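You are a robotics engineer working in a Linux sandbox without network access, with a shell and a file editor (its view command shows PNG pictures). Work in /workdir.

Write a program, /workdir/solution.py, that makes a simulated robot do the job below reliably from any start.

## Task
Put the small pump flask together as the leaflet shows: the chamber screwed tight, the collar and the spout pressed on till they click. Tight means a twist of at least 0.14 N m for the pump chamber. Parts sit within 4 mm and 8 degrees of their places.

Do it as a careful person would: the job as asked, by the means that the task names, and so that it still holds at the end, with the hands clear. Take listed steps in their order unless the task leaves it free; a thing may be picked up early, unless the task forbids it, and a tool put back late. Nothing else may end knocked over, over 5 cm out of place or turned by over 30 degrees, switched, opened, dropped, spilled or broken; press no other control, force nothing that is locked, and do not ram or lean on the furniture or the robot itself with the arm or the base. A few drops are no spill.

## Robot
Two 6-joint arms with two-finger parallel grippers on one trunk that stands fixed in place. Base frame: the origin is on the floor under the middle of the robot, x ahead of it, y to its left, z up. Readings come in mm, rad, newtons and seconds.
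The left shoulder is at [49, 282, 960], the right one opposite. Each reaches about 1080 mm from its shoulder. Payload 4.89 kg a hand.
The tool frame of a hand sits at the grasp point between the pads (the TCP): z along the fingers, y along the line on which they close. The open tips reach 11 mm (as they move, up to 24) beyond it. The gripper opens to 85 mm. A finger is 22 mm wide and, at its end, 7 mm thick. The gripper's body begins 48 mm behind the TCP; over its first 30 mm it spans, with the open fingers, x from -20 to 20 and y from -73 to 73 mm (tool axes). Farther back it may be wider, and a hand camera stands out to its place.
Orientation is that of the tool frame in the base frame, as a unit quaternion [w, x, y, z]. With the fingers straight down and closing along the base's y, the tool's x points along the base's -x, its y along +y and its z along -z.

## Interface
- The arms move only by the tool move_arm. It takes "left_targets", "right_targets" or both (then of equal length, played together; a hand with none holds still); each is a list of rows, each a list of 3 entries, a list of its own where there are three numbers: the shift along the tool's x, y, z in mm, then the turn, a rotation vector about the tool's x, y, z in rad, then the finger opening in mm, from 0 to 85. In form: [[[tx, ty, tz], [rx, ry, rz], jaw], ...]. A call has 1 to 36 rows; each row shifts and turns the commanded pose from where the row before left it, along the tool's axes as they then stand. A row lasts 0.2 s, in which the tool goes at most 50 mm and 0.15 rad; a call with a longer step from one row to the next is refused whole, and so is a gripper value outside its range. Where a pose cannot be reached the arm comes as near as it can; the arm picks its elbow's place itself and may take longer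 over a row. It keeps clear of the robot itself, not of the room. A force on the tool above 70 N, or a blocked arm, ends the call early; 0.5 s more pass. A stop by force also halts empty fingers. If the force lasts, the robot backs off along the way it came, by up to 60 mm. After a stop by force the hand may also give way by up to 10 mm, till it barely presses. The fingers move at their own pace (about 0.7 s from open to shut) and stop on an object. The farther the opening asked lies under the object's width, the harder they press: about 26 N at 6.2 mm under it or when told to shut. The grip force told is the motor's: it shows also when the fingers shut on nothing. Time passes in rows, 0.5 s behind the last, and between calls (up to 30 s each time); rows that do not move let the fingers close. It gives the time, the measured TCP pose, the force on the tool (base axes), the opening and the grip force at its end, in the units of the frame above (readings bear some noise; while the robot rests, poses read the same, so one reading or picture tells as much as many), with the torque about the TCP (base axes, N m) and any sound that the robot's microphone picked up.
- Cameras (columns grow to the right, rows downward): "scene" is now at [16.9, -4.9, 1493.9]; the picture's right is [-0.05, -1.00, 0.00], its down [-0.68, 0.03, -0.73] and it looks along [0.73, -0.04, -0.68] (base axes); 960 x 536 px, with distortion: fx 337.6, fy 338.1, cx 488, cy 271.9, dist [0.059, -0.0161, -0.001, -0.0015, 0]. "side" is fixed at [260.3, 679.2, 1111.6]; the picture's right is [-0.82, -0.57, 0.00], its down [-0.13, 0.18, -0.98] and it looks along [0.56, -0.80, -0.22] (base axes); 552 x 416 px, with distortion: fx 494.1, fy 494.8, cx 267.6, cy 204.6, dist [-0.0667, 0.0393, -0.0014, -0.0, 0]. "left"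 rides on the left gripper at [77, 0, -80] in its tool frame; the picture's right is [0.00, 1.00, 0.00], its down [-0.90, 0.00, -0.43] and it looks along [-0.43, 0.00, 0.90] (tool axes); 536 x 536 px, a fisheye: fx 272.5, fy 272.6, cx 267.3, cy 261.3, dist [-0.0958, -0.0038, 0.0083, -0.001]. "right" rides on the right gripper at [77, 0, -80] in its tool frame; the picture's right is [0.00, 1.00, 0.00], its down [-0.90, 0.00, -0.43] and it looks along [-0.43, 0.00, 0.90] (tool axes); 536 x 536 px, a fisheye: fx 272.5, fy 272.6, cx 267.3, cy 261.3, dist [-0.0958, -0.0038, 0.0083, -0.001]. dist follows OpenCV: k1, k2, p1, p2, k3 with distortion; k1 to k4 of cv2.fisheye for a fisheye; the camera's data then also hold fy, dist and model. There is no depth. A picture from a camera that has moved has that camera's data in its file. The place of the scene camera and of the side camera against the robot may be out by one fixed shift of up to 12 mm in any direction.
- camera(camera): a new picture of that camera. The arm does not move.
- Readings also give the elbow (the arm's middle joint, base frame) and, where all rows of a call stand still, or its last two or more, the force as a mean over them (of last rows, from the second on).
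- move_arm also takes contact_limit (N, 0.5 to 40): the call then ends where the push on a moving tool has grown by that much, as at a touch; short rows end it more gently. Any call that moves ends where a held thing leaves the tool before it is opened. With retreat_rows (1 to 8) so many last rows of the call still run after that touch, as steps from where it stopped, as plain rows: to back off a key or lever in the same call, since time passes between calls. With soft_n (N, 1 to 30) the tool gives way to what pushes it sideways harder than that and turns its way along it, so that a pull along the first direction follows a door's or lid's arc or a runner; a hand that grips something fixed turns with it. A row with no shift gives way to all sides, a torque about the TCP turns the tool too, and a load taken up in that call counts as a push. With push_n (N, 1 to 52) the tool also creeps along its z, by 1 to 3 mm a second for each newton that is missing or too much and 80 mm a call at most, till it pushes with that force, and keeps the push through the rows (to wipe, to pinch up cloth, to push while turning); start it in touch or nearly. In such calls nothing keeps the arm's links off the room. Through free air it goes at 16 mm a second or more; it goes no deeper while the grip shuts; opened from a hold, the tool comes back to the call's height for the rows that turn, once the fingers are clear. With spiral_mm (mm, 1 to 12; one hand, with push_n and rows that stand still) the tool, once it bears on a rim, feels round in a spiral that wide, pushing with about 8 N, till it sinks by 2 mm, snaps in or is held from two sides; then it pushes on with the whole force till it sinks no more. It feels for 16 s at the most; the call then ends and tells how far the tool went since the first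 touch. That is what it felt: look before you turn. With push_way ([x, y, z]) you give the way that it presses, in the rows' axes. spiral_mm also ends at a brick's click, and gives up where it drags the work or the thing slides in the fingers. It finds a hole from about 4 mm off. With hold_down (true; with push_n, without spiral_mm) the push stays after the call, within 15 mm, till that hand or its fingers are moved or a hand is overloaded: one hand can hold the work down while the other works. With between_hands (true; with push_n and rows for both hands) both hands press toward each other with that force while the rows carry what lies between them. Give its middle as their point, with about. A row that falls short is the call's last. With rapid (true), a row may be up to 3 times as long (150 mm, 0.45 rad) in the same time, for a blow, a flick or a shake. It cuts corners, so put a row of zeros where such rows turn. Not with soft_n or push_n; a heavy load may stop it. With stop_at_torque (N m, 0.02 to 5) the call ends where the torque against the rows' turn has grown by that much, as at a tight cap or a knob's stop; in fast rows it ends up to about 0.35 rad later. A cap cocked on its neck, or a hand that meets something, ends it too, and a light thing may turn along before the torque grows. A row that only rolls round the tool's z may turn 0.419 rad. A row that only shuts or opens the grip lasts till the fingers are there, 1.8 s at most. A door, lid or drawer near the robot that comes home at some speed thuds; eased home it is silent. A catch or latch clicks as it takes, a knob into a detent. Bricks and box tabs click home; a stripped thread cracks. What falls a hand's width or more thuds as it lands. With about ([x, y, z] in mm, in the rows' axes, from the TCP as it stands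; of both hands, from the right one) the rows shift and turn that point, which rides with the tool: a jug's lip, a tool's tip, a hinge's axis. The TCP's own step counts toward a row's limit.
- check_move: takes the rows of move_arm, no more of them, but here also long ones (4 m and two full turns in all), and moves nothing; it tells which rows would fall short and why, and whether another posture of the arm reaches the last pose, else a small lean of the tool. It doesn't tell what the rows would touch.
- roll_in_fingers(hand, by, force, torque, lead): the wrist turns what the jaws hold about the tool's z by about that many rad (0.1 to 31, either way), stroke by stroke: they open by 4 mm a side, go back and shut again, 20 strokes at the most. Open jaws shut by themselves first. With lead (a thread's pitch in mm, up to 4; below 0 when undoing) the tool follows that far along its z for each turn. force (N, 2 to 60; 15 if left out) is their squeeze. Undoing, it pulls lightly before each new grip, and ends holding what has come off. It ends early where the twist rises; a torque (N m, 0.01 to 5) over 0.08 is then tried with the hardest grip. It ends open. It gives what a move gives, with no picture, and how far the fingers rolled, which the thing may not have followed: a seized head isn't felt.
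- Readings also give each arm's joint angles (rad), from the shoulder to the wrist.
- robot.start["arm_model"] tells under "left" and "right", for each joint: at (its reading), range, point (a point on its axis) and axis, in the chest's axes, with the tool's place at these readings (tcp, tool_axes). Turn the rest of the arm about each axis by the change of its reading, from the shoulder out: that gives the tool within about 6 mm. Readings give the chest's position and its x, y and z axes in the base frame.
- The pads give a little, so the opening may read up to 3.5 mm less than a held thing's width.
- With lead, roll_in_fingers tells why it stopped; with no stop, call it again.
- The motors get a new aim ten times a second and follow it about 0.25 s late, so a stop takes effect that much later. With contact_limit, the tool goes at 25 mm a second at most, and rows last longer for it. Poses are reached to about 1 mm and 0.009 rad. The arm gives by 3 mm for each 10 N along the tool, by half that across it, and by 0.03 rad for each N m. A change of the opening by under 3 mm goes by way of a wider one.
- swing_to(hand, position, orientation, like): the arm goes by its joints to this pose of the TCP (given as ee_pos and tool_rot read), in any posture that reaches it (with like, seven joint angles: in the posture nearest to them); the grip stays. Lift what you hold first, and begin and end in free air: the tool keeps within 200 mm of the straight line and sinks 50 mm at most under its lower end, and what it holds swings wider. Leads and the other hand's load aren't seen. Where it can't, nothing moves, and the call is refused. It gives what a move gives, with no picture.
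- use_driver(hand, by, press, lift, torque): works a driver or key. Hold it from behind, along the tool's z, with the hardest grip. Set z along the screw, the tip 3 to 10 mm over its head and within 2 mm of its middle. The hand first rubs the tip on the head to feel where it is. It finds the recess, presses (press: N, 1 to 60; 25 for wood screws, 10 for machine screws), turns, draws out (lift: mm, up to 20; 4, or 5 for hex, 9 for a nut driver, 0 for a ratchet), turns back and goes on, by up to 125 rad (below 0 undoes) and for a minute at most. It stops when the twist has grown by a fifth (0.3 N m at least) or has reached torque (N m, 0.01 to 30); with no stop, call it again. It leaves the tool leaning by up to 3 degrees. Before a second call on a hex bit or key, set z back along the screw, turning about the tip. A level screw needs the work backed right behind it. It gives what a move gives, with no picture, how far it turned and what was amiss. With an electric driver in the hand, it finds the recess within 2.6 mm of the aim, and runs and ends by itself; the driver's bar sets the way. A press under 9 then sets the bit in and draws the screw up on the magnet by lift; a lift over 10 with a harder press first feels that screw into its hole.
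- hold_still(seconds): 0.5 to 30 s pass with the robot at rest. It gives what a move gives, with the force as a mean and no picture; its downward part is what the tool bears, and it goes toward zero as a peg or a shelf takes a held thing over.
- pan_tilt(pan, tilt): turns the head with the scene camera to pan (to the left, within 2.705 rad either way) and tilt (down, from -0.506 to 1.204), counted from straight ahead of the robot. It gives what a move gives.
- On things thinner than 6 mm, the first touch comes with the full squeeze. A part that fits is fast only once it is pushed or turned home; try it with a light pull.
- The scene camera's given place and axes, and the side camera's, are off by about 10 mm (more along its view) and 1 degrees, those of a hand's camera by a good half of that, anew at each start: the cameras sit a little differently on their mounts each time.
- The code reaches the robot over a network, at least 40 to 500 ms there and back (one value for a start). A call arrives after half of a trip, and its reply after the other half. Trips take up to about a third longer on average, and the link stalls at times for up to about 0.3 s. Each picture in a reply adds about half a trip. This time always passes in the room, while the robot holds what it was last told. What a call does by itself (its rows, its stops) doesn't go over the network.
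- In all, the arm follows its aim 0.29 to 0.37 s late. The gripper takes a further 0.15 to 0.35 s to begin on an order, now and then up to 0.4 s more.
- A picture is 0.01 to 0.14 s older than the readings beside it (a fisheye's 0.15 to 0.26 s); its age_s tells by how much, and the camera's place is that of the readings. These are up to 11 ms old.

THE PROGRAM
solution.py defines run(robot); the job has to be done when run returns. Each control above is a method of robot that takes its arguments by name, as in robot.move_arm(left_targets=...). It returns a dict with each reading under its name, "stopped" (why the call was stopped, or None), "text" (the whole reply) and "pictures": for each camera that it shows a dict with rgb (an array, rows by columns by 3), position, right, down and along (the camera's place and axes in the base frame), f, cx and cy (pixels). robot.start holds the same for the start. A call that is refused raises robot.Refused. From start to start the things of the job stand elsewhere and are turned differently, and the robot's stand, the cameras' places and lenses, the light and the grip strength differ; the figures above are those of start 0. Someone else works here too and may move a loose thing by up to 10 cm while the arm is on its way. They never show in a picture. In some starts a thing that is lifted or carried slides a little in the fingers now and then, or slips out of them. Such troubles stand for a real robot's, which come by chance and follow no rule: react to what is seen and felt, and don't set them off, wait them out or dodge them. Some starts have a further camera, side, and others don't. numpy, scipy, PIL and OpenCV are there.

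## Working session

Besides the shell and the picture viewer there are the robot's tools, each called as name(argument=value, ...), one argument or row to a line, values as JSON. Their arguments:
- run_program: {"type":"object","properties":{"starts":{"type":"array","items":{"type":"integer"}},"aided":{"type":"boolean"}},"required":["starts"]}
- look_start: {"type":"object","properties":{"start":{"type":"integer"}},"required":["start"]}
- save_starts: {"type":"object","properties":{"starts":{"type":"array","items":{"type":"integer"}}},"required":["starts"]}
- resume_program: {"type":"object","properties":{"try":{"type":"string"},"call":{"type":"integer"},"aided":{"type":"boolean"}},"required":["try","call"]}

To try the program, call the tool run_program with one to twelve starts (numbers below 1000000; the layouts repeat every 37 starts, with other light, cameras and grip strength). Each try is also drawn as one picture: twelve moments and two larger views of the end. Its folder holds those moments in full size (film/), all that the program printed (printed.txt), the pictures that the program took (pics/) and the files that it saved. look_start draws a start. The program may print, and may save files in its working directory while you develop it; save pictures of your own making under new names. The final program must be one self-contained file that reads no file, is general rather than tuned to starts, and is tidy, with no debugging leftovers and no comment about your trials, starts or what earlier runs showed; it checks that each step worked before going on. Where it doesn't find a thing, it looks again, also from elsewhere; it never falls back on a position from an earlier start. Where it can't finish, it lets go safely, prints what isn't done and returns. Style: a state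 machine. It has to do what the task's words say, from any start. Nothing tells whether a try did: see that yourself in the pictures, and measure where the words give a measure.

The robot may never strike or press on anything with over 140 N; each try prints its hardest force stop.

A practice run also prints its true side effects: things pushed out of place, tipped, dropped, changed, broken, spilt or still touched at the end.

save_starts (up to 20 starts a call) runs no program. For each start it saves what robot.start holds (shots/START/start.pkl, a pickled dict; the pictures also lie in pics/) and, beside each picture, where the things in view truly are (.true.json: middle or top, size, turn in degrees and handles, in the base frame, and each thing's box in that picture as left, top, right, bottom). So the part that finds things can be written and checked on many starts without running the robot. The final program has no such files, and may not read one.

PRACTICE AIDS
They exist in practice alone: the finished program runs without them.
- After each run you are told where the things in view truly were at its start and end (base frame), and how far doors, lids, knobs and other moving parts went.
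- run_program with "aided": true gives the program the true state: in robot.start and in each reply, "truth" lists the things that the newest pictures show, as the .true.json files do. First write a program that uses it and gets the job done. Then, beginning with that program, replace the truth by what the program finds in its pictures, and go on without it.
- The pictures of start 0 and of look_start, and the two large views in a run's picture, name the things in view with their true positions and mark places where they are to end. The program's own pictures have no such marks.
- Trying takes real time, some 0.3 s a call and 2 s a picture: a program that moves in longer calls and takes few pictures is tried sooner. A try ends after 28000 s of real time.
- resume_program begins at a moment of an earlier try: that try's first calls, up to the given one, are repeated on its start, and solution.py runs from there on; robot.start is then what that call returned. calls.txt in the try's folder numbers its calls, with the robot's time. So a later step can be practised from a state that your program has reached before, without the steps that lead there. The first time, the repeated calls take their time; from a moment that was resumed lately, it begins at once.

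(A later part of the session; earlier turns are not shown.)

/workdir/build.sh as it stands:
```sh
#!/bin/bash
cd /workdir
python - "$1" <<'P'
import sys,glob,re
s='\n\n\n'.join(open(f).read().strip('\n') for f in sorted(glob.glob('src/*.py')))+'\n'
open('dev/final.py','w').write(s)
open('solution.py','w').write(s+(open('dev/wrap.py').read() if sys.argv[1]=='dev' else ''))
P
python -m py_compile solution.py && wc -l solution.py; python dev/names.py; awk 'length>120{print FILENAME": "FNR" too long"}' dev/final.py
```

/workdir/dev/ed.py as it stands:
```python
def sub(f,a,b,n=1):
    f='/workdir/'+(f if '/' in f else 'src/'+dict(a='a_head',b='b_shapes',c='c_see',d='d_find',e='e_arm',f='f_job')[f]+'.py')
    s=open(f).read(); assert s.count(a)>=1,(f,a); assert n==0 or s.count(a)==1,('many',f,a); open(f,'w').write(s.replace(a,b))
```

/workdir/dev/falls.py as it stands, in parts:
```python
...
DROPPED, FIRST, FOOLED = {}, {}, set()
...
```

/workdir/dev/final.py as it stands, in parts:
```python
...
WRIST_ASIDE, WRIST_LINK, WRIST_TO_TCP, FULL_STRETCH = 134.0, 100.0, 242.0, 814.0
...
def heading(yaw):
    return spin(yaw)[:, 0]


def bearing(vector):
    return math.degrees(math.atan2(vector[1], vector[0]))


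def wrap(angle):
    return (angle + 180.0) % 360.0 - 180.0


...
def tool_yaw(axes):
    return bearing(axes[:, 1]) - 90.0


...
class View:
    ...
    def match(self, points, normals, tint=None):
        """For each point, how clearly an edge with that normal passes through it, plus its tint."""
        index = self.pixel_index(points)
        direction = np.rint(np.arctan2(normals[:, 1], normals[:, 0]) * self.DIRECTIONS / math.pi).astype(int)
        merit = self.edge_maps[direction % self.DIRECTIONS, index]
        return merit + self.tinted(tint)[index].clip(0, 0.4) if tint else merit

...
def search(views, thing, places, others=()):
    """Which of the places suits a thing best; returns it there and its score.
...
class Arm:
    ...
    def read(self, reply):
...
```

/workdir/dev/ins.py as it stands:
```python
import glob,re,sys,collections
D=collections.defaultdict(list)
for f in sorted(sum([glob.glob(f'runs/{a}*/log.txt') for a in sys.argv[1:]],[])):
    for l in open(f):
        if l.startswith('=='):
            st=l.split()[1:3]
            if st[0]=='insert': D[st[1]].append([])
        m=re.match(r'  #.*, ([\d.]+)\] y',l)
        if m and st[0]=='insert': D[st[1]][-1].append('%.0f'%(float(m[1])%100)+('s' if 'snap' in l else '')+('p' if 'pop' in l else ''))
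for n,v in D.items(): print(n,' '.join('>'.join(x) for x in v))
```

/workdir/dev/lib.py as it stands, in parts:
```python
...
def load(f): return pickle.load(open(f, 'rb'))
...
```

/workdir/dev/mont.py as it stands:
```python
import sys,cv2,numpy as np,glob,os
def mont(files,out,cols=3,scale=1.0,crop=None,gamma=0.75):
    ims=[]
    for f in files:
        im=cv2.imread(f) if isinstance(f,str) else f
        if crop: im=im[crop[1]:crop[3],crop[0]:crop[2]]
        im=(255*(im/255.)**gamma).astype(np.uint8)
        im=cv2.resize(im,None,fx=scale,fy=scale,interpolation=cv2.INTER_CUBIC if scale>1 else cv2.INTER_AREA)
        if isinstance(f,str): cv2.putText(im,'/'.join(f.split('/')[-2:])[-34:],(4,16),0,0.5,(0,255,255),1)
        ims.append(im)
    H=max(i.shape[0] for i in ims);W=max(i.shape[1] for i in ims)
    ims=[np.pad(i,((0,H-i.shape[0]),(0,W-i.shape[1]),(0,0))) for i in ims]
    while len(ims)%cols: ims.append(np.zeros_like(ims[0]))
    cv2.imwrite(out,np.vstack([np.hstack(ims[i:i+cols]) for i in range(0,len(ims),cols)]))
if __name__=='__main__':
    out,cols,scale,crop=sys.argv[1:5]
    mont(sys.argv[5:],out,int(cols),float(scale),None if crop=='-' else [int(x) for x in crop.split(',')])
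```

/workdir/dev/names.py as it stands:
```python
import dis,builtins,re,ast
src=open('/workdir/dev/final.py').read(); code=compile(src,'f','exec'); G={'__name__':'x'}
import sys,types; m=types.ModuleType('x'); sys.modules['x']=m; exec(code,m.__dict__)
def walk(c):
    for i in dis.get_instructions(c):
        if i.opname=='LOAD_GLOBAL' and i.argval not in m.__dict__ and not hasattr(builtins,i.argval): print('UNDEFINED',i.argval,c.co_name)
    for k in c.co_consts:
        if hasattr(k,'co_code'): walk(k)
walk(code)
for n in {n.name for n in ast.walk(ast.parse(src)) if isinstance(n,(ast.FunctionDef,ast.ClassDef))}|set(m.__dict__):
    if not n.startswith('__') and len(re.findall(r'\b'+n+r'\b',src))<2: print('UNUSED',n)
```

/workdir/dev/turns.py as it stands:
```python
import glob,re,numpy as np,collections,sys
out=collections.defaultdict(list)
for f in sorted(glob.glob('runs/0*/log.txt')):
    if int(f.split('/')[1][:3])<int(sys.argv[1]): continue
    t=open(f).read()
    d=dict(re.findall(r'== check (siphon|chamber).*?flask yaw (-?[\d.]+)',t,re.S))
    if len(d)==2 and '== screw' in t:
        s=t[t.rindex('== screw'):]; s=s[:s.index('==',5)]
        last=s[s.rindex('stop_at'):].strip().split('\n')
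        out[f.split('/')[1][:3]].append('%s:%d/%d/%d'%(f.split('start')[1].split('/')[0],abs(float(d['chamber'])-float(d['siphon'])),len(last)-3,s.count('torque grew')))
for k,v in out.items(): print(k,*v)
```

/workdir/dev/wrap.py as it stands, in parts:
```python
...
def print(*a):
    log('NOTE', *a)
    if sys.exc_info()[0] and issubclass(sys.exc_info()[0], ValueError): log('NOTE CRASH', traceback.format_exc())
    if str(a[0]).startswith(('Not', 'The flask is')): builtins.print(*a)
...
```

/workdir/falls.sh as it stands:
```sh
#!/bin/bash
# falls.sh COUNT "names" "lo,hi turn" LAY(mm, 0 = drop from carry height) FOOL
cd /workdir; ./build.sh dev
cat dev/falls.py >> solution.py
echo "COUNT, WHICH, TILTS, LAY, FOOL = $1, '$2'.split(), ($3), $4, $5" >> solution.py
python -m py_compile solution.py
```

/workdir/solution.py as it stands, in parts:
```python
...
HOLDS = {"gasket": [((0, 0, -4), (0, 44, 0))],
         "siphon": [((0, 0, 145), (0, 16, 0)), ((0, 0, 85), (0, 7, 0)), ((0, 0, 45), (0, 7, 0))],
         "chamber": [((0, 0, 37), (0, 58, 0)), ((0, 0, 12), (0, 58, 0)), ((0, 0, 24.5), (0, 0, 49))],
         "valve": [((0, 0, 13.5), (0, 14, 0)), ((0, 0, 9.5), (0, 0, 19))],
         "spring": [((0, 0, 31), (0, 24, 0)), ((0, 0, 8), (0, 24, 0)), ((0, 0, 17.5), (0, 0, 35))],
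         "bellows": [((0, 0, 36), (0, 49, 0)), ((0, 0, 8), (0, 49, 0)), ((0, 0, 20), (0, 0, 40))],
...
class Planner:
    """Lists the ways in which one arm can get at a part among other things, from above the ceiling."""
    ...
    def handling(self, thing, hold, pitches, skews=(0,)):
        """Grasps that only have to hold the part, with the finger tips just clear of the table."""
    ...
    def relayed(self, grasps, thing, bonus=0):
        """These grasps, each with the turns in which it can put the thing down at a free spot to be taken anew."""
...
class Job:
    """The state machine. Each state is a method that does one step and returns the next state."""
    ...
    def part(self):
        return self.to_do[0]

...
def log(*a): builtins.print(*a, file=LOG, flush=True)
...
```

```bash
cd /workdir && cat dev/e90.py; cat dev/lib.py | head -60; python - <<'P'
import pickle,glob
s=pickle.load(open(sorted(glob.glob('shots/*/start.pkl'))[0],'rb'))
print(s['arm_model']['right']); print(s.keys())
P
```

```text
# planner coverage for fallen parts
exec(open('/workdir/dev/ex.py').read())
import multiprocessing, collections
RUNS=[d[5:] for d in sorted(glob.glob('runs/032_*'))]
@lru_cache
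def lay(run):
    m=re.search(r'leaflet \(array\(\[(.*?)\]\), (-?\d+)',open(f'runs/{run}/log.txt').read())
    return load(sorted(glob.glob(f'runs/{run}/*_approach.pkl'))[0])['things'],Leaflet(np.array(eval(m[1])),spin(int(m[2])))
def make(name,pi,where,seed):
    rng=np.random.default_rng(seed); T,leaf=lay(RUNS[seed%len(RUNS)]); j=Job(R); k=[p.name for p in PARTS].index(name); j.to_do=list(PARTS[k:]); j.leaflet=leaf
    for m,(p,a) in T.items(): j.note(m,Thing(SHAPES[m],p,a))
    for p in PARTS[:k+1]: j.things.pop(p.name,None)
    for p in PARTS[:k]: j.flask_shape=j.flask_shape.topped(SHAPES[p.name],p.seat)
    j.flask.shape=j.flask_shape; j.step.astray=True
    pose=[Thing(SHAPES[name],TABLE_Z*UP),*fallen(name)][pi]
    while True:
        t=pose.moved(0,(0,0,rng.uniform(0,360))).lying(np.array([rng.uniform(655,1040),rng.uniform(-280,330),0]))
        P=t.place+np.vstack([(x,0,z)+r*HALO for _,r,b,e,x in t.shape.tubes for z in np.linspace(b,e,5)])@t.axes.T
        g={n:gaps(P,Thing(o.shape.core,o.place) if n=='flask' else o).min() for n,o in [*j.things.items(),*enumerate(j.holders.values())]}
        if min(g.values())>0 and leaf.gaps(P).min()>0 and {'any':True,'flask':g['flask']<6,'leaf':leaf.gaps(P).min()<6}[where]: break
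    j.things[name]=t
    for a in j.arms: a.can_reach=lambda way:True
    j.use=lambda arm:setattr(j,'arm',arm)
    return j,t
def one(c):
    j,t=make(*c); t0=time.time()
    try: g=j.choose_grasp().cost
    except Setback: g=9999
    return c,g,time.time()-t0,t.heart[:2].round(),round(wrap(bearing(t.heart-j.flask.place)))
if __name__=='__main__':
    names=list(HOLDS) if sys.argv[1]=='all' else sys.argv[1].split(','); N=int(sys.argv[2]); W=sys.argv[3].split(',')
    C=[(n,pi,w,s) for n in names for pi in range(n in HOLDER_LIFT,1+len(fallen(n))) for w in W for s in range(N)]
    with multiprocessing.Pool(2) as p: Z=p.map(one,C,2)
    D=collections.defaultdict(list)
    for c,*r in Z: D[c[:3]].append(r)
    for k in dict.fromkeys(k[:2] for k in D): print('%-8s %d'%k,*['%s: none %2d tight %2d |'%(w,sum(r[0]>2000 for r in D[(*k,w)]),sum(450<r[0]<2000 for r in D[(*k,w)])) for w in W],'%.1fs'%np.mean([r[1] for r in D[(*k,W[0])]]),[r[3] for r in D[(*k,'flask')] if r[0]>2000] if 'flask' in W else '')
import glob, pickle, sys, os, time
for f in ('a_head', 'b_shapes', 'c_see', 'd_find'):
    if os.path.exists(f'/workdir/src/{f}.py'): exec(compile(open(f'/workdir/src/{f}.py').read(), f, 'exec'))
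np.set_printoptions(precision=2, suppress=True, linewidth=200)
from mont import mont
def load(f): return pickle.load(open(f, 'rb'))
def view_of(f, mount=np.zeros(6)):
    p = load(f); v = View(p, p['readings'][p['hand'] + '_ee_pos'], p['readings'][p['hand'] + '_gripper_width'], mount); v.name = f; v.truth = p.get('truth'); v.hand = p['hand']; return v
def true_thing(tr, n):
    t = tr[n]; P = np.array([*t['centre'][:2], t['foot_top_z'][0]], float); yaw = 0
    if n == 'flask': P -= 18.5 * heading(t['yaw']); yaw = t['yaw'] - 90
    if n == 'spout': yaw = t['yaw'] - 90; P -= 20.5 * heading(yaw)
    return Thing(SHAPES[n], P, spin(yaw))
def draw(v, things, zoom=2.5, size=150, at=None, others=()):
    c = v.project(things[0].place + things[0].axes[:, 2] * things[0].shape.tubes[-1][3] * 0.8) if at is None else at
    x0, y0 = c - size / 2
    M = np.array([[zoom, 0, -zoom * x0], [0, zoom, -zoom * y0]])
    im = cv2.warpAffine(np.ascontiguousarray(v.lens['rgb'][:, :, ::-1]), M, (int(size * zoom),) * 2, flags=cv2.INTER_CUBIC)
    im = (255 * (im / 255.) ** 0.7).astype(np.uint8)
    for t in things:
        P, N = v.edges_of(t, [o for o in [*things, *others] if o is not t], 4)
        for p in v.project(P): cv2.circle(im, tuple(np.rint((p - (x0, y0)) * zoom * 16).astype(int).tolist()), 14, (0, 255, 0), -1, cv2.LINE_AA, 4)
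    cv2.putText(im, v.name[-28:-4], (3, 12), 0, 0.4, (0, 255, 255)); return im
{'at': [0.04573, 0.02635, 0.0, 1.71409, 1.74044, 1.5708, 0.04625], 'range': [[-2.96706, 2.96706], [-1.65806, 1.95477], [0.0, 0.0], [0.03491, 2.86234], [-1.15192, 4.76475], [-2.96706, 2.96706], [-3.05433, 3.05433]], 'point': [[60.0, -420.0, 0.0], [53.7, -282.1, 0.0], [53.7, -282.1, 0.0], [70.9, -412.5, 424.9], [456.9, -394.8, 358.7], [451.0, -268.0, 358.7], [550.9, -263.4, 258.7]], 'axis': [[0.0, 0.0, 1.0], [-0.0458, 0.999, 0.0], [0.0, 0.0, 0.0], [-0.0458, 0.999, 0.0], [0.0458, -0.999, 0.0], [-0.999, -0.0458, 0.0], [0.0, 0.0, -1.0]], 'slides': [False, False, False, False, False, False, False], 'tcp': [550.9, -263.4, 116.6], 'tool_axes': [[-1.0, 0.0005, 0.0], [0.0005, 1.0, 0.0], [0.0, 0.0, -1.0]]}
dict_keys(['stopped', 'text', 'clock', 'left_ee_pos', 'left_tool_rot', 'left_ft_force', 'left_torque', 'left_gripper_width', 'left_grip_force', 'left_joint angles', 'left_elbow', 'right_ee_pos', 'right_tool_rot', 'right_ft_force', 'right_torque', 'right_gripper_width', 'right_grip_force', 'right_joint angles', 'right_elbow', 'chest position', 'chest axes', 'head pan, tilt', 'pictures', 'arm_model'])
```

```bash
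cd /workdir && PYTHONPATH=dev python - <<'P'
from ed import sub
sub('e', '''        middle = -25.0 * self.mirror
        yaws = np.array([middle + wrap(tool_yaw(axes) - middle) for _, axes in (start, end)])
''', '''        yaws = np.array([self.pan(*pose) + self.roll(*pose) for pose in (start, end)])
''')
sub('e', '''    def pose(self, x, y, z, yaw, pitch):''', '''    def pan(self, place, axes):
        """How far the shoulder is turned in a pose of the tool."""
        wrist = place - WRIST_TO_TCP * axes[:, 2] - self.base
        return bearing(wrist) + self.mirror * math.degrees(WRIST_ASIDE / math.hypot(*wrist[:2]))

    def roll(self, place, axes):
        """About how far the wrist is turned from its middle in a pose of the tool."""
        return wrap(tool_yaw(axes) - self.pan(place, axes))

    def pose(self, x, y, z, yaw, pitch):''')
sub('e', '''        pan = bearing(wrist) + self.mirror * math.degrees(WRIST_ASIDE / math.hypot(*wrist[:2]))
        across = heading(pan + 90)
''', '''        across = heading(self.pan(place, axes) + 90)
''')
sub('e', '''abs(wrap(tool_yaw(axes) - pan)) < 155''', '''abs(self.roll(place, axes)) < 155''')
P
./build.sh dev; python - <<'P'
import math
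elbow=960+425*math.cos(1.95477); print('lowest finger tip z ~', elbow-392-math.hypot(100,242)-24)
P
grep -h "check " runs/0[12]*/log.txt runs/03*/log.txt | grep '^  #' | sed 's/^  #[0-9]* check //; s/row [0-9, ]*//g; s/short by.*//' | sort | uniq -c | sort -rn | head; grep -c '^  #.*check ' runs/02[5-9]*/log.txt runs/03*/log.txt | grep -v ':0'
```

```text
1735 solution.py
lowest finger tip z ~ 122.94442631649417
   1704 left hand would fall short: (: joint 3 at its end (1 is at the shoulder); 
   1373 right hand would fall short: (: joint 3 at its end (1 is at the shoulder); 
    105 right hand would fall short: (: joint 3 at its end (1 is at the shoulder); sho
    100 right hand would fall short: (: joint 3 at its end (1 is at the shoulder); short 
     53 right hand would fall short: (: joint 6 at its end (1 is at the shoulder); 
     50 right hand would fall short: (: joint 3 at its end (1 is at the shoulder);
     25 left hand would fall short: (: joint 6 at its end (1 is at the shoulder); 
     24 left hand would fall short: (: joint 3 at its end (1 is at the shoulder); short b
     23 right hand would fall short: (: joint 3 at its end (1 is at the sh
     22 right hand would fall short: (: joint 3 at its end (1 is at the shoulder); shor
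runs/028_start122/log.txt:1
runs/035_start200/log.txt:39
```

```bash
cd /workdir && grep -B16 -A22 "NOTE gasket: it did not go in" runs/035_start203/log.txt | cut -c1-200; awk '/== screw/,/== release/' runs/035_start201/log.txt | grep stop_at | cut -c1-170; python dev/turns.py 35;  python dev/ins.py 035 | tail -30
```

```text
     seek flask 0.50 [884.6  19.8 740. ] y-172 
   -> flask err [-0.1  0.4  0. ] y1 gasket err [ 1.6 -0.8 -0.6] tilt 1 cpu 0
== aim gasket @33
  #34 [93] l 3r  [880.7, 21.7, 962.3] y-26 p17 F [-0.2  0.  -0. ] Tz 0.02 w 46.5  
  #35 [96] l 10r contact [879.7, 22.3, 927.7] y-26 p18 F [-0.2 -0.1  0.2] Tz 0.03 w 46.5  
  #36 [97] l 3r contact [880.6, 21.2, 926.7] y-26 p18 F [-0.1  0.1  0. ] Tz 0.0 w 46.5  
  #37 pic 013_gasket_aim
     seek flask 0.52 [884.7  19.9 740. ] y-172 
  #38 [100] l 6r contact [879.9, 22.5, 923.8] y-26 p17 F [ 0.1 -0.3  0.3] Tz 0.0 w 46.5  
   -> flask err [-0.1  0.5  0. ] y1 gasket err [ 1.3 -0.6  0.4] tilt 1 cpu 0
== insert gasket @38
  #39 [102] l 19r contact [880.6, 22.6, 918.2] y-26 p17 F [ 1.5 -1.1  0.8] Tz 0.02 w 46.5 the force on the tool changed by as much 
  #40 [103] l 3r push_n,push_wa [880.7, 22.3, 917.9] y-26 p18 F [ 0.6 -1.   2.6] Tz 0.0 w 46.5  
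  #41 [120] l 3r push_n,push_wa,spiral_ [880.1, 21.5, 916.2] y-26 p17 F [-0.8 -0.4  5.8] Tz -0.15 w 46.5  {'the left tool went since the first touch': [-0.4, -0.4, -1.6]}
  #42 [122] l 3r push_n,push_wa [880.3, 21.6, 916.2] y-26 p17 F [-2.6 -3.6  5.1] Tz -0.01 w 46.5  
  #43 [139] l 3r push_n,push_wa,spiral_ [879.6, 21.7, 916.0] y-26 p18 F [-0.7 -1.4  6. ] Tz 0.02 w 46.5  {'the left tool went since the first touch': [-0.9, -0.3, -0.1]}
NOTE gasket: it did not go in
== recover gasket @43
  #44 [142] l 15r contact [879.2, 23.1, 958.5] y-25 p17 F [ 0.   0.4 -0.2] Tz -0.01 w 46.5  
== carry gasket @44
  #46 [144] l 3r  [880.6, 22.4, 961.2] y-26 p17 F [ 0.1  0.1 -0.1] Tz 0.0 w 46.5  
  #47 pic 014_gasket_carry
     seek flask 0.45 [883.9  19.7 740. ] y-172 
   -> flask err [0.2 0.3 0. ] y1 gasket err [ 0.7 -0.5 -0.1] tilt 1 cpu 0
== aim gasket @47
  #48 [146] l 3r  [880.5, 21.2, 962.2] y-26 p18 F [-0.   0.3  0.4] Tz 0.0 w 46.5  
  #49 [149] l 10r contact [879.5, 22.3, 925.9] y-26 p18 F [-0.4  0.1 -0.2] Tz -0.04 w 46.5  
  #50 [150] l 3r contact [879.5, 22.3, 925.9] y-26 p18 F [-0.2 -0.2 -0.3] Tz 0.0 w 46.5  
  #51 pic 015_gasket_aim
     seek flask 0.51 [883.8  19.6 740. ] y-172 
  #52 [152] l 5r contact [879.4, 20.2, 924.2] y-26 p17 F [ 0.  -0.2 -0.1] Tz 0.04 w 46.5  
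   -> flask err [0.  0.2 0. ] y1 gasket err [1.3 0.4 0.1] tilt 1 cpu 0
== insert gasket @52
  #53 [155] l 20r contact [879.7, 21.1, 916.9] y-26 p17 F [ 1.3  0.  -0.1] Tz -0.01 w 46.5 the force on the tool changed by as much 
  #54 [156] l 3r push_n,push_wa [879.7, 21.3, 916.5] y-26 p17 F [0.7 0.3 2.9] Tz 0.06 w 46.5  
  #55 [173] l 3r push_n,push_wa,spiral_ [878.1, 16.8, 918.2] y-26 p18 F [-0.6  0.5  6. ] Tz 0.0 w 46.5  {'the left tool went since the first touch': [-1.9, -4.6, 1.9]}
NOTE gasket: it did not go in
== recover gasket @55
  #56 [177] l 15r contact [876.4, 14.3, 959.3] y-26 p17 F [-0.9  0.2  0.2] Tz -0.03 w 46.5  
== carry gasket @56
  #58 [179] l 3r  [880.4, 21.5, 961.7] y-26 p17 F [-0.1  0.1 -0.2] Tz -0.01 w 46.5  
  #59 pic 016_gasket_carry
     seek flask 0.46 [883.   18.8 740. ] y-172 
   -> flask err [-0.1  0.6  0. ] y-1 gasket err [ 0.3 -0.2 -0.3] tilt 1 cpu 0
== set_down gasket @59
  #60 [181] l 6r  [771.9, 72.0, 961.1] y-26 p18 F [-0.6  0.1 -0.2] Tz -0.02 w 46.5  
  #61 [189] l 36r contact [769.5, 73.6, 787.7] y-26 p18 F [ 0.2  0.5 -0.1] Tz 0.02 w 46.5  
  #62 [193] l 19r contact [771.5, 72.3, 766.1] y-26 p17 F [-0.1  0.5  0.7] Tz -0.02 w 46.5 the force on the tool changed by as much 
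  #63 [195] l 3r  [771.5, 72.3, 766.1] y-26 p17 F [ 0.2  0.  -0.1] Tz 0.02 w 58.8  
  #64 [197] l 7r  [771.1, 72.4, 815.6] y-26 p17 F [ 0.2  0.9 -0.2] Tz 0.01 w 58.8  
   -> flask err [-0.1  0.6  0. ] y-1 gasket err [ 2.3 -0.2  0. ] cpu 0
== approach gasket @64
   plan left [771.1  73.3 768.6] y-26 p20 cost 35
  #66 [200] l 8r  [770.9, 71.4, 961.2] y-26 p17 F [-0.2 -0.3 -0.7] Tz 0.0 w 61.4  
  #67 [201] l 3r  [770.9, 74.1, 960.3] y-26 p20 F [-0.2 -0.1  0.1] Tz 0.0 w 61.4  
  #68 pic 017_gasket_approach
     seek gasket 0.70 [774.7  71.3 740. ] y-0 
   -> flask err [-0.1  0.6  0. ] y-1 gasket err [0.7 0.3 0. ] cpu 0
== descend gasket @68
  #97 [231] l 24r stop_at [836.3, 18.0, 938.2] y-88 p19 F [-3.3 -0.5  3.4] Tz -0.01 w 58.0  
  #104 [249] l 24r stop_at [836.2, 19.7, 936.8] y-88 p19 F [0.3 1.8 3.2] Tz 0.05 w 56.8  
  #111 [268] l 24r stop_at [836.4, 18.9, 935.9] y-88 p19 F [-2.8  0.1  6.1] Tz -0.01 w 57.9  
  #118 [286] l 24r stop_at [835.7, 18.2, 935.8] y-88 p19 F [ 4.1 -0.4  5.3] Tz 0.0 w 58.0  
  #125 [306] l 24r stop_at [836.0, 19.5, 934.3] y-87 p19 F [0.1 0.2 3.3] Tz 0.03 w 56.7  
  #132 [324] l 24r stop_at [835.2, 19.3, 933.7] y-87 p19 F [-1.6  0.1  2.3] Tz 0.01 w 57.7  
  #139 [341] l 24r stop_at [834.5, 19.8, 932.8] y-87 p19 F [ 0.4 -2.   3.7] Tz 0.06 w 58.0  
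  #146 [358] l 24r stop_at [830.4, 16.3, 932.1] y-23 p19 F [1.5 0.8 1.2] Tz -0.22 w 56.7 the torque grew by the amount asked; the 
035 200:3/3/1 201:3/2/1 202:3/5/1 203:1/6/1 204:2/7/1 222:13/5/1 223:2/6/1 224:2/6/1 225:2/5/1 226:8/8/1 227:5/6/1 228:7/7/1
gasket 20>16 15 19>19>15 18>18>16>16>16 17>16>18 20>16 15 16 16 16 20>20>16 20>16 15 16
siphon 36>32>29 36>33>29 29 28 30 36>30 36>32 29 29 37>36>30 29 36>33>30
chamber 43>38 39 44>44>38 37 42>42>36 43>38 38 39 38 43>40>39 38 38
valve 49>46>41 50>49>42 42 42 49>44>41 42 49>44>41 42 42 42 42 50>46>42
spring 52 51 60>60>51 61>61>51 54 53 52 53 51 52 51 52
bellows 56 55 55 56 55 56 56 55 55 56 55 56
plunger 77 75 76 75 74 76 75 76 75 76
collar 59s>58 59s>58 59s>58 58s>58 58s>57 59s>58 58s>57 58s>57 71>57s>57 58s>58
spout 20>11s>11 22>13s>13 13s>13 20>12s>12 11s>11 12s>11 20>12s>11 11s>11 20>11s>11 20>12s>12
```

```bash
cd /workdir && cat > dev/holds.py <<'P'

_grasps, _choose2, TRIED = Planner.grasps, Job.choose_grasp, {}
def grasps(pl, thing):
    n = pl.part.name
    if n in DROPPED and TRIED.setdefault(n, random.choice([len(HOLDS[n]) - 1, random.randrange(len(HOLDS[n]))])) and not thing.is_upright:
        g = pl.relayed(pl.handling(thing, HOLDS[n][TRIED[n]], (-40, -20, 0, 20, 40, 55), (-15, 0, 15)), thing)
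        if g or pl.arm.side == 'left': return g
    return _grasps(pl, thing)
def choose2(j):
    try: return _choose2(j)
    finally:
        if TRIED.get(j.part.name): log('NOTE hold', j.part.name, HOLDS[j.part.name][TRIED[j.part.name]]); TRIED[j.part.name] = 0
Planner.grasps, Job.choose_grasp = grasps, choose2
P
./falls.sh 4 "siphon chamber valve spring bellows plunger collar" "80,85" 8 0 && cat dev/holds.py >> solution.py && python -m py_compile solution.py
```

```text
1735 solution.py
```

run_program(
  starts=[229,230,231,232,233],
  aided=true,
)

```text
start 229: the program ran to its end; ended at 1212 s after 412 calls; force stops 0; side effects: none; picture: runs/036_start229/film.png
truly, at the start (base frame, mm): small pump flask middle [899.0, -6.0, 817.0], turned -101.0 degrees; neck gasket middle [718.0, 8.0, 747.0], turned -108.0 degrees; short siphon middle [895.0, 232.0, 827.0], turned -102.0 degrees; air valve middle [712.0, 250.0, 756.0], turned -102.0 degrees; pump spring middle [729.0, -109.0, 757.0], turned -97.0 degrees; pump bellows middle [847.0, -149.0, 760.0], turned -73.0 degrees; red plunger middle [769.0, -209.0, 752.0], turned -71.0 degrees; pump chamber middle [899.0, 130.0, 764.0], turned -84.0 degrees; top collar middle [938.0, -197.0, 751.0], turned -85.0 degrees; flask spout middle [782.0, -12.0, 751.0], turned -168.0 degrees; wooden valve holder middle [712.0, 250.0, 748.0], turned -102.0 degrees; new seal middle [780.0, 440.0, 744.0], turned 180.0 degrees; wooden siphon holder middle [895.0, 232.0, 770.0], turned -102.0 degrees; black thumb nut middle [745.0, 530.0, 747.0], turned 180.0 degrees; brass ring nut middle [920.0, 380.0, 746.0], turned 180.0 degrees; flask leaflet middle [1057.0, 164.0, 883.0], turned -90.0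 degrees
truly, at the end (base frame, mm): small pump flask middle [899.0, -3.0, 817.0], turned -100.0 degrees; neck gasket middle [718.0, 8.0, 747.0], turned -108.0 degrees; short siphon middle [895.0, 232.0, 827.0], turned -102.0 degrees; air valve middle [712.0, 250.0, 756.0], turned -102.0 degrees; pump spring middle [729.0, -109.0, 757.0], turned -131.0 degrees; pump bellows middle [847.0, -149.0, 760.0], turned -95.0 degrees; red plunger middle [768.0, -210.0, 752.0], turned -46.0 degrees; pump chamber middle [899.0, 130.0, 764.0], turned -84.0 degrees; top collar middle [915.0, -133.0, 751.0], turned 113.0 degrees; flask spout middle [782.0, -12.0, 751.0], turned -168.0 degrees; wooden valve holder middle [712.0, 250.0, 748.0], turned -102.0 degrees; new seal middle [780.0, 440.0, 744.0], turned 180.0 degrees; black thumb nut middle [745.0, 530.0, 747.0], turned 180.0 degrees; wooden siphon holder middle [895.0, 232.0, 770.0], turned -102.0 degrees
spring OK 3; bellows OK 2; plunger OK 2; collar OK 3; The flask is together.

start 230: the program ran to its end; ended at 1663 s after 588 calls; force stops 0; side effects: none; picture: runs/036_start230/film.png
truly, at the start (base frame, mm): small pump flask middle [860.0, -2.0, 817.0], turned -80.0 degrees; neck gasket middle [707.0, 95.0, 747.0], turned -101.0 degrees; short siphon middle [886.0, 278.0, 827.0], turned -108.0 degrees; air valve middle [736.0, 220.0, 756.0], turned -76.0 degrees; pump spring middle [746.0, -53.0, 757.0], turned -90.0 degrees; pump bellows middle [826.0, -153.0, 760.0], turned -80.0 degrees; red plunger middle [736.0, -214.0, 752.0], turned -119.0 degrees; pump chamber middle [862.0, 141.0, 764.0], turned -116.0 degrees; top collar middle [923.0, -173.0, 751.0], turned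 -104.0 degrees; flask spout middle [694.0, -65.0, 751.0], turned 172.0 degrees; wooden valve holder middle [736.0, 220.0, 748.0], turned -76.0 degrees
truly, at the end (base frame, mm): small pump flask middle [883.0, -59.0, 817.0], turned -79.0 degrees; neck gasket middle [707.0, 95.0, 747.0], turned -101.0 degrees; short siphon middle [636.0, 376.0, 741.0], turned 43.0 degrees; air valve middle [737.0, 219.0, 756.0], turned -119.0 degrees; pump spring middle [746.0, -53.0, 757.0], turned -90.0 degrees; pump bellows middle [826.0, -153.0, 760.0], turned -80.0 degrees; red plunger middle [736.0, -215.0, 752.0], turned -52.0 degrees; pump chamber middle [862.0, 141.0, 764.0], turned -116.0 degrees; top collar middle [922.0, -175.0, 751.0], turned -109.0 degrees; flask spout middle [694.0, -65.0, 751.0], turned 172.0 degrees; wooden valve holder middle [736.0, 219.0, 748.0], turned -75.0 degrees; new seal middle [780.0, 440.0, 744.0], turned 180.0 degrees; black thumb nut middle [745.0, 530.0, 747.0], turned 180.0 degrees; wooden siphon holder middle [887.0, 278.0, 770.0], turned -107.0 degrees
plunger OK 3; collar OK 3; valve OK 5; siphon GAVEUP 8; The flask is together.

start 231: the program ran to its end; ended at 1287 s after 459 calls; force stops 0; side effects: none; picture: runs/036_start231/film.png
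truly, at the start (base frame, mm): small pump flask middle [882.0, -6.0, 817.0], turned -94.0 degrees; neck gasket middle [725.0, 75.0, 747.0], turned -109.0 degrees; short siphon middle [832.0, 247.0, 827.0], turned -74.0 degrees; air valve middle [682.0, 199.0, 756.0], turned -88.0 degrees; pump spring middle [729.0, -106.0, 757.0], turned -107.0 degrees; pump bellows middle [788.0, -128.0, 760.0], turned -99.0 degrees; red plunger middle [749.0, -212.0, 752.0], turned -81.0 degrees; pump chamber middle [818.0, 130.0, 764.0], turned -95.0 degrees; top collar middle [918.0, -193.0, 751.0], turned -122.0 degrees; flask spout middle [717.0, -28.0, 751.0], turned -153.0 degrees; wooden valve holder middle [682.0, 199.0, 748.0], turned -88.0 degrees; wooden siphon holder middle [832.0, 247.0, 770.0], turned -74.0 degrees; new seal middle [780.0, 440.0, 744.0], turned 180.0 degrees
truly, at the end (base frame, mm): small pump flask middle [882.0, -6.0, 817.0], turned -94.0 degrees; neck gasket middle [725.0, 75.0, 747.0], turned -109.0 degrees; short siphon middle [832.0, 244.0, 827.0], turned -83.0 degrees; air valve middle [682.0, 199.0, 756.0], turned -88.0 degrees; pump spring middle [728.0, -105.0, 757.0], turned -24.0 degrees; pump bellows middle [788.0, -127.0, 760.0], turned 178.0 degrees; red plunger middle [749.0, -212.0, 752.0], turned -81.0 degrees; pump chamber middle [818.0, 130.0, 764.0], turned -94.0 degrees; top collar middle [918.0, -193.0, 751.0], turned -122.0 degrees; flask spout middle [717.0, -28.0, 751.0], turned -153.0 degrees; wooden valve holder middle [682.0, 199.0, 748.0], turned -88.0 degrees; new seal middle [780.0, 440.0, 744.0], turned 180.0 degrees; wooden siphon holder middle [832.0, 247.0, 770.0], turned -74.0 degrees; black thumb nut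 middle [745.0, 530.0, 747.0], turned 180.0 degrees
chamber OK 2; spring OK 4; bellows OK 3; siphon OK 3; The flask is together.

start 232: the program ran to its end; ended at 1319 s after 434 calls; force stops 0; side effects: none; picture: runs/036_start232/film.png
truly, at the start (base frame, mm): small pump flask middle [843.0, -8.0, 817.0], turned -87.0 degrees; neck gasket middle [723.0, 119.0, 747.0], turned -120.0 degrees; short siphon middle [834.0, 253.0, 827.0], turned -122.0 degrees; air valve middle [740.0, 208.0, 756.0], turned -124.0 degrees; pump spring middle [710.0, -151.0, 757.0], turned -91.0 degrees; pump bellows middle [793.0, -135.0, 760.0], turned -99.0 degrees; red plunger middle [769.0, -234.0, 752.0], turned -119.0 degrees; pump chamber middle [863.0, 129.0, 764.0], turned -106.0 degrees; top collar middle [860.0, -225.0, 751.0], turned -88.0 degrees; flask spout middle [716.0, -16.0, 751.0], turned -153.0 degrees; wooden valve holder middle [740.0, 208.0, 748.0], turned -124.0 degrees; wooden siphon holder middle [834.0, 253.0, 770.0], turned -122.0 degrees
truly, at the end (base frame, mm): small pump flask middle [843.0, -8.0, 817.0], turned -87.0 degrees; neck gasket middle [723.0, 119.0, 747.0], turned -120.0 degrees; short siphon middle [834.0, 253.0, 827.0], turned -122.0 degrees; air valve middle [740.0, 208.0, 756.0], turned -124.0 degrees; pump spring middle [708.0, -153.0, 757.0], turned 148.0 degrees; pump bellows middle [793.0, -135.0, 760.0], turned -107.0 degrees; red plunger middle [768.0, -235.0, 752.0], turned -127.0 degrees; pump chamber middle [863.0, 129.0, 764.0], turned -106.0 degrees; top collar middle [860.0, -223.0, 751.0], turned -36.0 degrees; flask spout middle [716.0, -16.0, 751.0], turned -153.0 degrees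; wooden valve holder middle [740.0, 208.0, 748.0], turned -124.0 degrees; new seal middle [780.0, 440.0, 744.0], turned 180.0 degrees; wooden siphon holder middle [834.0, 253.0, 770.0], turned -122.0 degrees; black thumb nut middle [745.0, 530.0, 747.0], turned 180.0 degrees
spring OK 3; bellows OK 3; plunger OK 2; collar OK 3; The flask is together.

start 233: the program ran to its end; ended at 1220 s after 437 calls; force stops 0; side effects: pf spring on the floor; picture: runs/036_start233/film.png
truly, at the start (base frame, mm): small pump flask middle [823.0, -9.0, 817.0], turned -81.0 degrees; neck gasket middle [705.0, 126.0, 747.0], turned -70.0 degrees; short siphon middle [848.0, 259.0, 827.0], turned -67.0 degrees; air valve middle [762.0, 200.0, 756.0], turned -78.0 degrees; pump spring middle [720.0, -64.0, 757.0], turned -71.0 degrees; pump bellows middle [805.0, -143.0, 760.0], turned -74.0 degrees; red plunger middle [704.0, -202.0, 752.0], turned -88.0 degrees; pump chamber middle [848.0, 147.0, 764.0], turned -73.0 degrees; top collar middle [860.0, -223.0, 751.0], turned -102.0 degrees; flask spout middle [692.0, 39.0, 751.0], turned -168.0 degrees; wooden valve holder middle [762.0, 200.0, 748.0], turned -78.0 degrees
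truly, at the end (base frame, mm): small pump flask middle [823.0, -9.0, 817.0], turned -81.0 degrees; neck gasket middle [705.0, 126.0, 747.0], turned -70.0 degrees; short siphon middle [764.0, 253.0, 760.0], turned 113.0 degrees; air valve middle [762.0, 199.0, 756.0], turned -128.0 degrees; pump spring middle [655.0, -555.0, 17.0], turned 54.0 degrees; pump bellows middle [805.0, -143.0, 760.0], turned -91.0 degrees; red plunger middle [705.0, -203.0, 752.0], turned -88.0 degrees; pump chamber middle [848.0, 147.0, 764.0], turned -73.0 degrees; top collar middle [860.0, -223.0, 751.0], turned -102.0 degrees; flask spout middle [692.0, 39.0, 751.0], turned -168.0 degrees; wooden valve holder middle [762.0, 200.0, 748.0], turned -78.0 degrees; new seal middle [780.0, 440.0, 744.0], turned 180.0 degrees; black thumb nut middle [745.0, 530.0, 747.0], turned 180.0 degrees; wooden siphon holder middle [848.0, 259.0, 770.0], turned -67.0 degrees
spring NOTFOUND 6; bellows OK 3; valve OK 2; siphon OK 2; The flask is together.
```

```bash
cd /workdir && for s in 229 230 231 232 233; do echo "-- $s"; grep -E "NOTE|RESULT" runs/036_start$s/log.txt | grep -v "let fall" | cut -c1-130; done; echo; grep -E "plan|TRUE|NOTE| 3r  " runs/036_start233/log.txt | awk '/bellows/{exit} {print}' | cut -c1-170
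```

```text
-- 229
NOTE hold spring ((0, 0, 17.5), (0, 0, 35))
RESULT spring OK setbacks 3 ([722.0, -118.0, 752.0], 90)
RESULT bellows OK setbacks 2 ([831.0, -149.0, 765.0], 90)
RESULT plunger OK setbacks 2 ([677.0, -256.0, 752.0], 180)
RESULT collar OK setbacks 3 ([734.0, 87.0, 751.0], 180)
NOTE The flask is together.
-- 230
NOTE [12] MOVED flask [860.0, -2.0, 817.0] -80.0 -> [883.0, -59.0, 817.0] -79.0 0
NOTE plunger: it slipped out of the fingers
RESULT plunger OK setbacks 3 ([656.0, -202.0, 752.0], 180)
NOTE hold collar ((0, 0, 11), (0, 0, 22))
RESULT collar OK setbacks 3 ([747.0, -132.0, 769.0], 90)
NOTE hold valve ((0, 0, 9.5), (0, 0, 19))
NOTE valve: neither hand reaches it
NOTE valve: it is not on the flask
NOTE valve: it slipped out of the fingers
NOTE valve: it slipped out of the fingers
RESULT valve OK setbacks 5 ([756.0, 164.0, 749.0], 180)
NOTE hold siphon ((0, 0, 45), (0, 7, 0))
NOTE siphon: neither hand reaches it
NOTE siphon: it is not on the flask
NOTE siphon: it slipped out of the fingers
NOTE siphon: it lies farther off
NOTE siphon: it lies farther off
NOTE siphon: it slipped out of the fingers
NOTE siphon: it lies farther off
RESULT siphon GAVEUP setbacks 8 ([819.0, 107.0, 754.0], 82)
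NOTE The flask is together.
-- 231
RESULT chamber OK setbacks 2 ([760.0, 149.0, 769.0], 90)
NOTE hold spring ((0, 0, 17.5), (0, 0, 35))
NOTE spring: it slipped out of the fingers
RESULT spring OK setbacks 4 ([713.0, -116.0, 752.0], 90)
NOTE hold bellows ((0, 0, 20), (0, 0, 40))
RESULT bellows OK setbacks 3 ([805.0, -150.0, 765.0], 90)
NOTE hold siphon ((0, 0, 45), (0, 7, 0))
NOTE siphon: neither hand reaches it
NOTE siphon: it is not on the flask
NOTE siphon: it slipped out of the fingers
RESULT siphon OK setbacks 3 ([784.0, 122.0, 754.0], 82)
NOTE The flask is together.
-- 232
NOTE spring: the fingers did not get hold of it
RESULT spring OK setbacks 3 ([706.0, -177.0, 752.0], 90)
NOTE hold bellows ((0, 0, 20), (0, 0, 40))
NOTE bellows: it slipped out of the fingers
RESULT bellows OK setbacks 3 ([789.0, -149.0, 765.0], 90)
NOTE hold plunger ((0, 0, 12), (0, 0, 24))
RESULT plunger OK setbacks 2 ([711.0, -263.0, 752.0], 180)
NOTE hold collar ((0, 0, 11), (0, 0, 22))
RESULT collar OK setbacks 3 ([856.0, -204.0, 769.0], 90)
NOTE The flask is together.
-- 233
NOTE hold spring ((0, 0, 8), (0, 24, 0))
NOTE spring: it slipped out of the fingers
NOTE spring: it does not lie where it was looked for
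NOTE spring: it is not on the flask
NOTE spring: the fingers did not get hold of it
NOTE spring: it does not lie where it was looked for
NOTE spring: it is not on the flask
RESULT spring NOTFOUND setbacks 6 ([717.0, -115.0, 752.0], 90)
NOTE hold bellows ((0, 0, 8), (0, 49, 0))
RESULT bellows OK setbacks 3 ([782.0, -168.0, 765.0], 90)
RESULT valve OK setbacks 2 ([686.0, 262.0, 749.0], 180)
NOTE hold siphon ((0, 0, 45), (0, 7, 0))
NOTE siphon: neither hand reaches it
NOTE siphon: it is not on the flask
RESULT siphon OK setbacks 2 ([816.0, 109.0, 754.0], 82)
NOTE The flask is together.

   plan right [714.2 -68.8 785.6] y28 p20 cost 33
  #27 [77] r 3r  [713.9, -67.8, 786.0] y28 p20 F [0.2 0.1 0.2] Tz 0.01 w 24.0  
  #36 [101] r 3r  [709.6, -139.3, 773.3] y-92 p60 F [-0.  -0.  -0.3] Tz 0.0 w 37.6  
  #38 [106] r 3r  [709.2, -139.4, 842.7] y-92 p60 F [-0.   0.1 -0.2] Tz 0.0 w 0.0  
NOTE spring: let fall
  #39 [107] r 3r  [709.2, -139.4, 842.7] y-92 p60 F [ 0.   0.1 -0.1] Tz 0.02 w 10.1  
   -> flask err [0.5 0.1 0. ] y-0 spring err [ 0.2 14.3 16.8] tilt 90 TRUE [717.0, -115.0, 752.0] tilt 90 cpu 1
   plan right [ 716.8 -114.8  768.6] y88 p20 cost 206 goal [712.5 -95.  751.8] y88 [-0. -1. -0.]
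NOTE hold spring ((0, 0, 8), (0, 24, 0))
  #59 [171] r 3r  [717.7, -114.2, 769.1] y89 p20 F [-0.1 -0.   0.1] Tz -0.02 w 23.5  
  #64 [179] r 3r  [712.8, -107.7, 960.0] y90 p20 F [ 0.1 -0.1 -0.2] Tz -0.01 w 23.5  
  #67 [192] r 3r  [713.5, -107.9, 768.5] y90 p20 F [0. 0. 0.] Tz 0.0 w 35.7  
   -> flask err [0.5 0.1 0. ] y-0 spring err [ 0.  14.6 16.8] tilt 90 TRUE [715.0, -109.0, 752.0] tilt 90 cpu 1
   plan right [ 714.9 -140.   765.1] y-90 p-55 cost 48 goal [ 712. -113.  740.] y30 [-0. -0.  1.]
  #87 [259] r 3r  [713.5, -139.8, 764.5] y-90 p55 F [ 0.2 -0.1  0.2] Tz 0.02 w 23.4  
NOTE spring: it slipped out of the fingers
  #93 [269] r 3r  [714.7, -140.5, 982.2] y-90 p54 F [ 0.1  0.  -0. ] Tz 0.01 w 10.4  
   -> flask err [0.5 0.1 0. ] y-0 TRUE [655.0, -555.0, 17.0] tilt 0 cpu 1
NOTE spring: it does not lie where it was looked for
NOTE spring: it is not on the flask
   -> flask err [0.3 0.6 0. ] y-0 TRUE [-165.1 -564.3 -740. ] 0 flask yaw -81.0 cpu 0
   -> flask err [0.3 0.2 0. ] y-0 spring err [315.3 435.5 751.8] TRUE [655.0, -555.0, 17.0] tilt 0 cpu 1
   plan right [ 963.9 -102.2  767.7] y2 p20 cost 495 goal [720.4 -97.1 751.8] y-118 [-0.5 -0.9  0. ]
  #144 [414] r 3r  [964.4, -102.5, 767.9] y2 p20 F [-0.3  0.  -0. ] Tz -0.03 w 0.0  
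NOTE spring: the fingers did not get hold of it
  #145 [416] r 3r  [964.3, -102.5, 768.0] y2 p20 F [ 0.1  0.1 -0. ] Tz 0.0 w 10.0  
   -> flask err [0.3 0.2 0. ] y-0 TRUE [655.0, -555.0, 17.0] tilt 0 cpu 1
NOTE spring: it does not lie where it was looked for
NOTE spring: it is not on the flask
   -> flask err [0.1 0.6 0. ] y-0 TRUE [-165.1 -564.3 -740. ] 0 flask yaw -81.0 cpu 0
   plan right [ 799.3 -144.6  787.9] y20 p20 cost 35
  #168 [467] r 3r  [799.2, -144.2, 788.6] y20 p20 F [-0.  -0.1  0.2] Tz -0.05 w 48.8  
  #177 [491] r 3r  [766.8, -173.5, 783.0] y-140 p64 F [-0.4  0.1 -0.1] Tz 0.01 w 63.0  
  #179 [496] r 3r  [767.7, -172.7, 852.5] y-140 p64 F [-0.1  0.1  0. ] Tz -0.02 w 0.1  
```

```bash
cd /workdir && awk '/NOTE hold siphon/{c=1} c' runs/036_start230/log.txt | grep -E "plan|TRUE|NOTE|left the tool" | sed 's/-> flask err \[[^]]*\] y-*[0-9]*//' | cut -c1-150; for s in 231 232; do grep -B9 "NOTE \(spring\|bellows\|siphon\): it slipped" runs/036_start$s/log.txt | grep -E "^  #.*r |NOTE"| cut -c1-140; done; grep -B22 "NOTE spring: the fingers" runs/036_start232/log.txt | grep -E "plan|TRUE| 3r" | cut -c1-150;  grep -A30 "NOTE spring: the fingers" runs/036_start232/log.txt | grep -E "plan|TRUE" | cut -c1-150
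```

```text
NOTE hold siphon ((0, 0, 45), (0, 7, 0))
NOTE siphon: neither hand reaches it
NOTE siphon: it is not on the flask
   -> siphon err [ 62.9 -35.2  26.5] tilt 82 flask err [-0.1  0.1  0. ] y0 TRUE [-60.5 147.8 -23. ] 82 flask yaw -79.0 cpu 0
    siphon err [ 62.7 -35.7  26.5] tilt 82 TRUE [819.0, 107.0, 754.0] tilt 82 cpu 4
   plan left [750.6 143.7 780.6] y-29 p20 cost 175 goal [955.7 210.8 743.5] y151 [-0.9  0.5  0.1]
  #492 [1426] l 13r  [750.5, 142.4, 949.4] y-29 p20 F [ 0.2  0.2 -0.8] Tz 0.03 w 0.1 the held thing left the tool; the comman 
NOTE siphon: it slipped out of the fingers
    siphon err [ 67.3 -26.6  24.5] tilt 82 TRUE [809.0, 93.0, 754.0] tilt 82 cpu 4
   plan left [792.1  99.1 772.3] y-21 p20 cost 179 goal [963.  226.4 743.5] y159 [-0.9  0.4  0.1]
    TRUE [896.0, 237.0, 761.0] tilt 76 cpu 4
NOTE siphon: it lies farther off
    TRUE [896.0, 237.0, 761.0] tilt 76 cpu 3
NOTE siphon: it lies farther off
    siphon err [ 63.8 -46.9  22.5] tilt 76 TRUE [896.0, 237.0, 761.0] tilt 76 cpu 4
   plan left [834.5 287.  774. ] y-218 p-55 cost 46
  #572 [1626] l 13r  [875.3, 276.8, 1102.1] y-1 p27 F [0.  1.5 0.1] Tz 0.02 w 0.2 the held thing left the tool; the comman {'heard': 'thud, thud'}
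NOTE siphon: it slipped out of the fingers
    TRUE [636.0, 376.0, 741.0] tilt 70 cpu 4
NOTE siphon: it lies farther off
NOTE The flask is together.
  #168 [488] r 7r contact [679.3, -123.8, 794.4] y-138 p55 F [-0.  -0.1 -0.2] Tz -0.01 w 38.6  
  #169 [491] r 12r contact [679.1, -124.7, 765.6] y-138 p55 F [-0.1  0.   0.3] Tz 0.0 w 38.6  
  #170 [493] r 3r  [679.1, -123.7, 765.8] y-138 p55 F [-0.1  0.1  0. ] Tz 0.01 w 24.0  
  #172 [495] r 7r  [679.1, -123.8, 780.5] y-138 p55 F [-0.1 -0.1 -0.1] Tz 0.0 w 24.0  
  #173 [497] r 5r  [679.3, -123.8, 826.0] y-138 p55 F [-0.3  0.4  0.3] Tz -0.03 w 0.0  
NOTE spring: it slipped out of the fingers
  #420 [1189] l 12r contact [758.6, 205.8, 774.2] y-253 p55 F [ 0.   0.1 -0.3] Tz 0.0 w 29.4  
  #421 [1191] l 3r  [758.5, 205.8, 774.3] y-253 p55 F [-0.2 -0.3  0.1] Tz 0.0 w 15.3  
  #423 [1193] l 7r  [758.5, 205.8, 789.1] y-253 p55 F [-0.1 -0.  -0.5] Tz -0.08 w 15.3  
  #424 [1195] l 5r  [758.0, 205.2, 834.0] y-253 p55 F [ 0.5 -0.1  0.1] Tz -0.02 w 15.3  
  #426 [1197] l 14r  [758.9, 205.7, 925.3] y-253 p55 F [ 0.1  0.5 -1. ] Tz -0.02 w 0.0 the held thing left the tool; the comman 
NOTE siphon: it slipped out of the fingers
  #202 [605] r 7r  [800.1, -166.5, 788.5] y-68 p55 F [ 0.1  0.1 -0.1] Tz -0.04 w 48.2  
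  #203 [607] r 5r  [801.1, -166.6, 833.9] y-68 p55 F [-0.2 -0.2 -0.8] Tz 0.01 w 48.2  
  #204 [610] r 8r  [800.5, -167.6, 983.2] y-68 p55 F [-0.5 -0.3 -0.3] Tz 0.0 w 48.2  
  #205 [615] r 22r  [782.3, -142.4, 985.0] y22 p35 F [-0.3 -0.6  0.4] Tz 0.0 w 0.0 the held thing left the tool; the comman {'heard': 'thud'
NOTE bellows: it slipped out of the fingers
   plan right [ 702.7 -154.1  785.6] y22 p20 cost 31
  #27 [82] r 3r  [704.2, -153.5, 786.3] y22 p20 F [-0.  -0.2 -0.1] Tz 0.06 w 0.0  
```

```bash
cd /workdir && cat > dev/lifts.py <<'P'
import glob,re,sys,collections
T=collections.defaultdict(lambda:[0,0]); S={}
for f in sorted(glob.glob('runs/0*/log.txt')):
    if f[5:8]<sys.argv[1]: continue
    t=open(f).read(); row=''
    for blk in t.split('   plan ')[1:]:
        m=re.match(r'\w+ \[.*?\] y(-?\d+) p(-?\d+)',blk); g=re.search(r'== grasp (\w+)',blk)
        if not (m and g) or 'did not get hold' in blk: continue
        kind='raise' if int(m[2])<=-50 else 'plain'; slip='it slipped' in blk
        for k in ((kind,''),(kind,g[1])): T[k][0]+=slip; T[k][1]+=1
        row+=kind[0].upper() if slip else '.' if kind=='plain' else ','
    S[f[5:-8]]=row
for k in sorted(T): print(*k,T[k],end='; ')
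print(); print(*[f'{k[:4]+k[9:]} {v}' for k,v in S.items() if ',' in v or 'R' in v],sep=' | ')
P
python dev/lifts.py 019
```

```text
plain  [38, 949]; plain bellows [4, 124]; plain chamber [0, 104]; plain collar [4, 100]; plain gasket [3, 97]; plain plunger [6, 106]; plain siphon [5, 98]; plain spout [7, 106]; plain spring [5, 110]; plain valve [4, 104]; raise  [7, 87]; raise bellows [1, 8]; raise chamber [0, 11]; raise collar [0, 8]; raise gasket [0, 5]; raise plunger [1, 19]; raise siphon [2, 8]; raise spout [0, 8]; raise spring [2, 11]; raise valve [1, 9]; 
019_7 P,,,,, | 021_10 .........., | 021_11 ....,.. | 021_4 ....PP., | 021_6 ...,....,. | 021_8 ....,...... | 021_9 ..,... | 023_87 ....,..,P,........P.,,,,,,P.P,.,...P,., | 023_93 ....,...,..,..,,,,,,..,,.....,. | 024_80 .,,,,,..,..,..,,.., | 024_93 .,..,..,..,.., | 027_112 ......P,.... | 027_39 ....P,...... | 029_155 .P...P,...P | 031_158 ,,.P,. | 032_164 ........P.,. | 032_187 ...P.,....P.. | 033_185 P.,. | 035_200 ......P...R | 036_229 ..,..,..,..,,. | 036_230 .,P...,..,RP..P.R | 036_231 .,...R,...,..R, | 036_232 .,...R..,...,. | 036_233 ..R..,..,,.,
```

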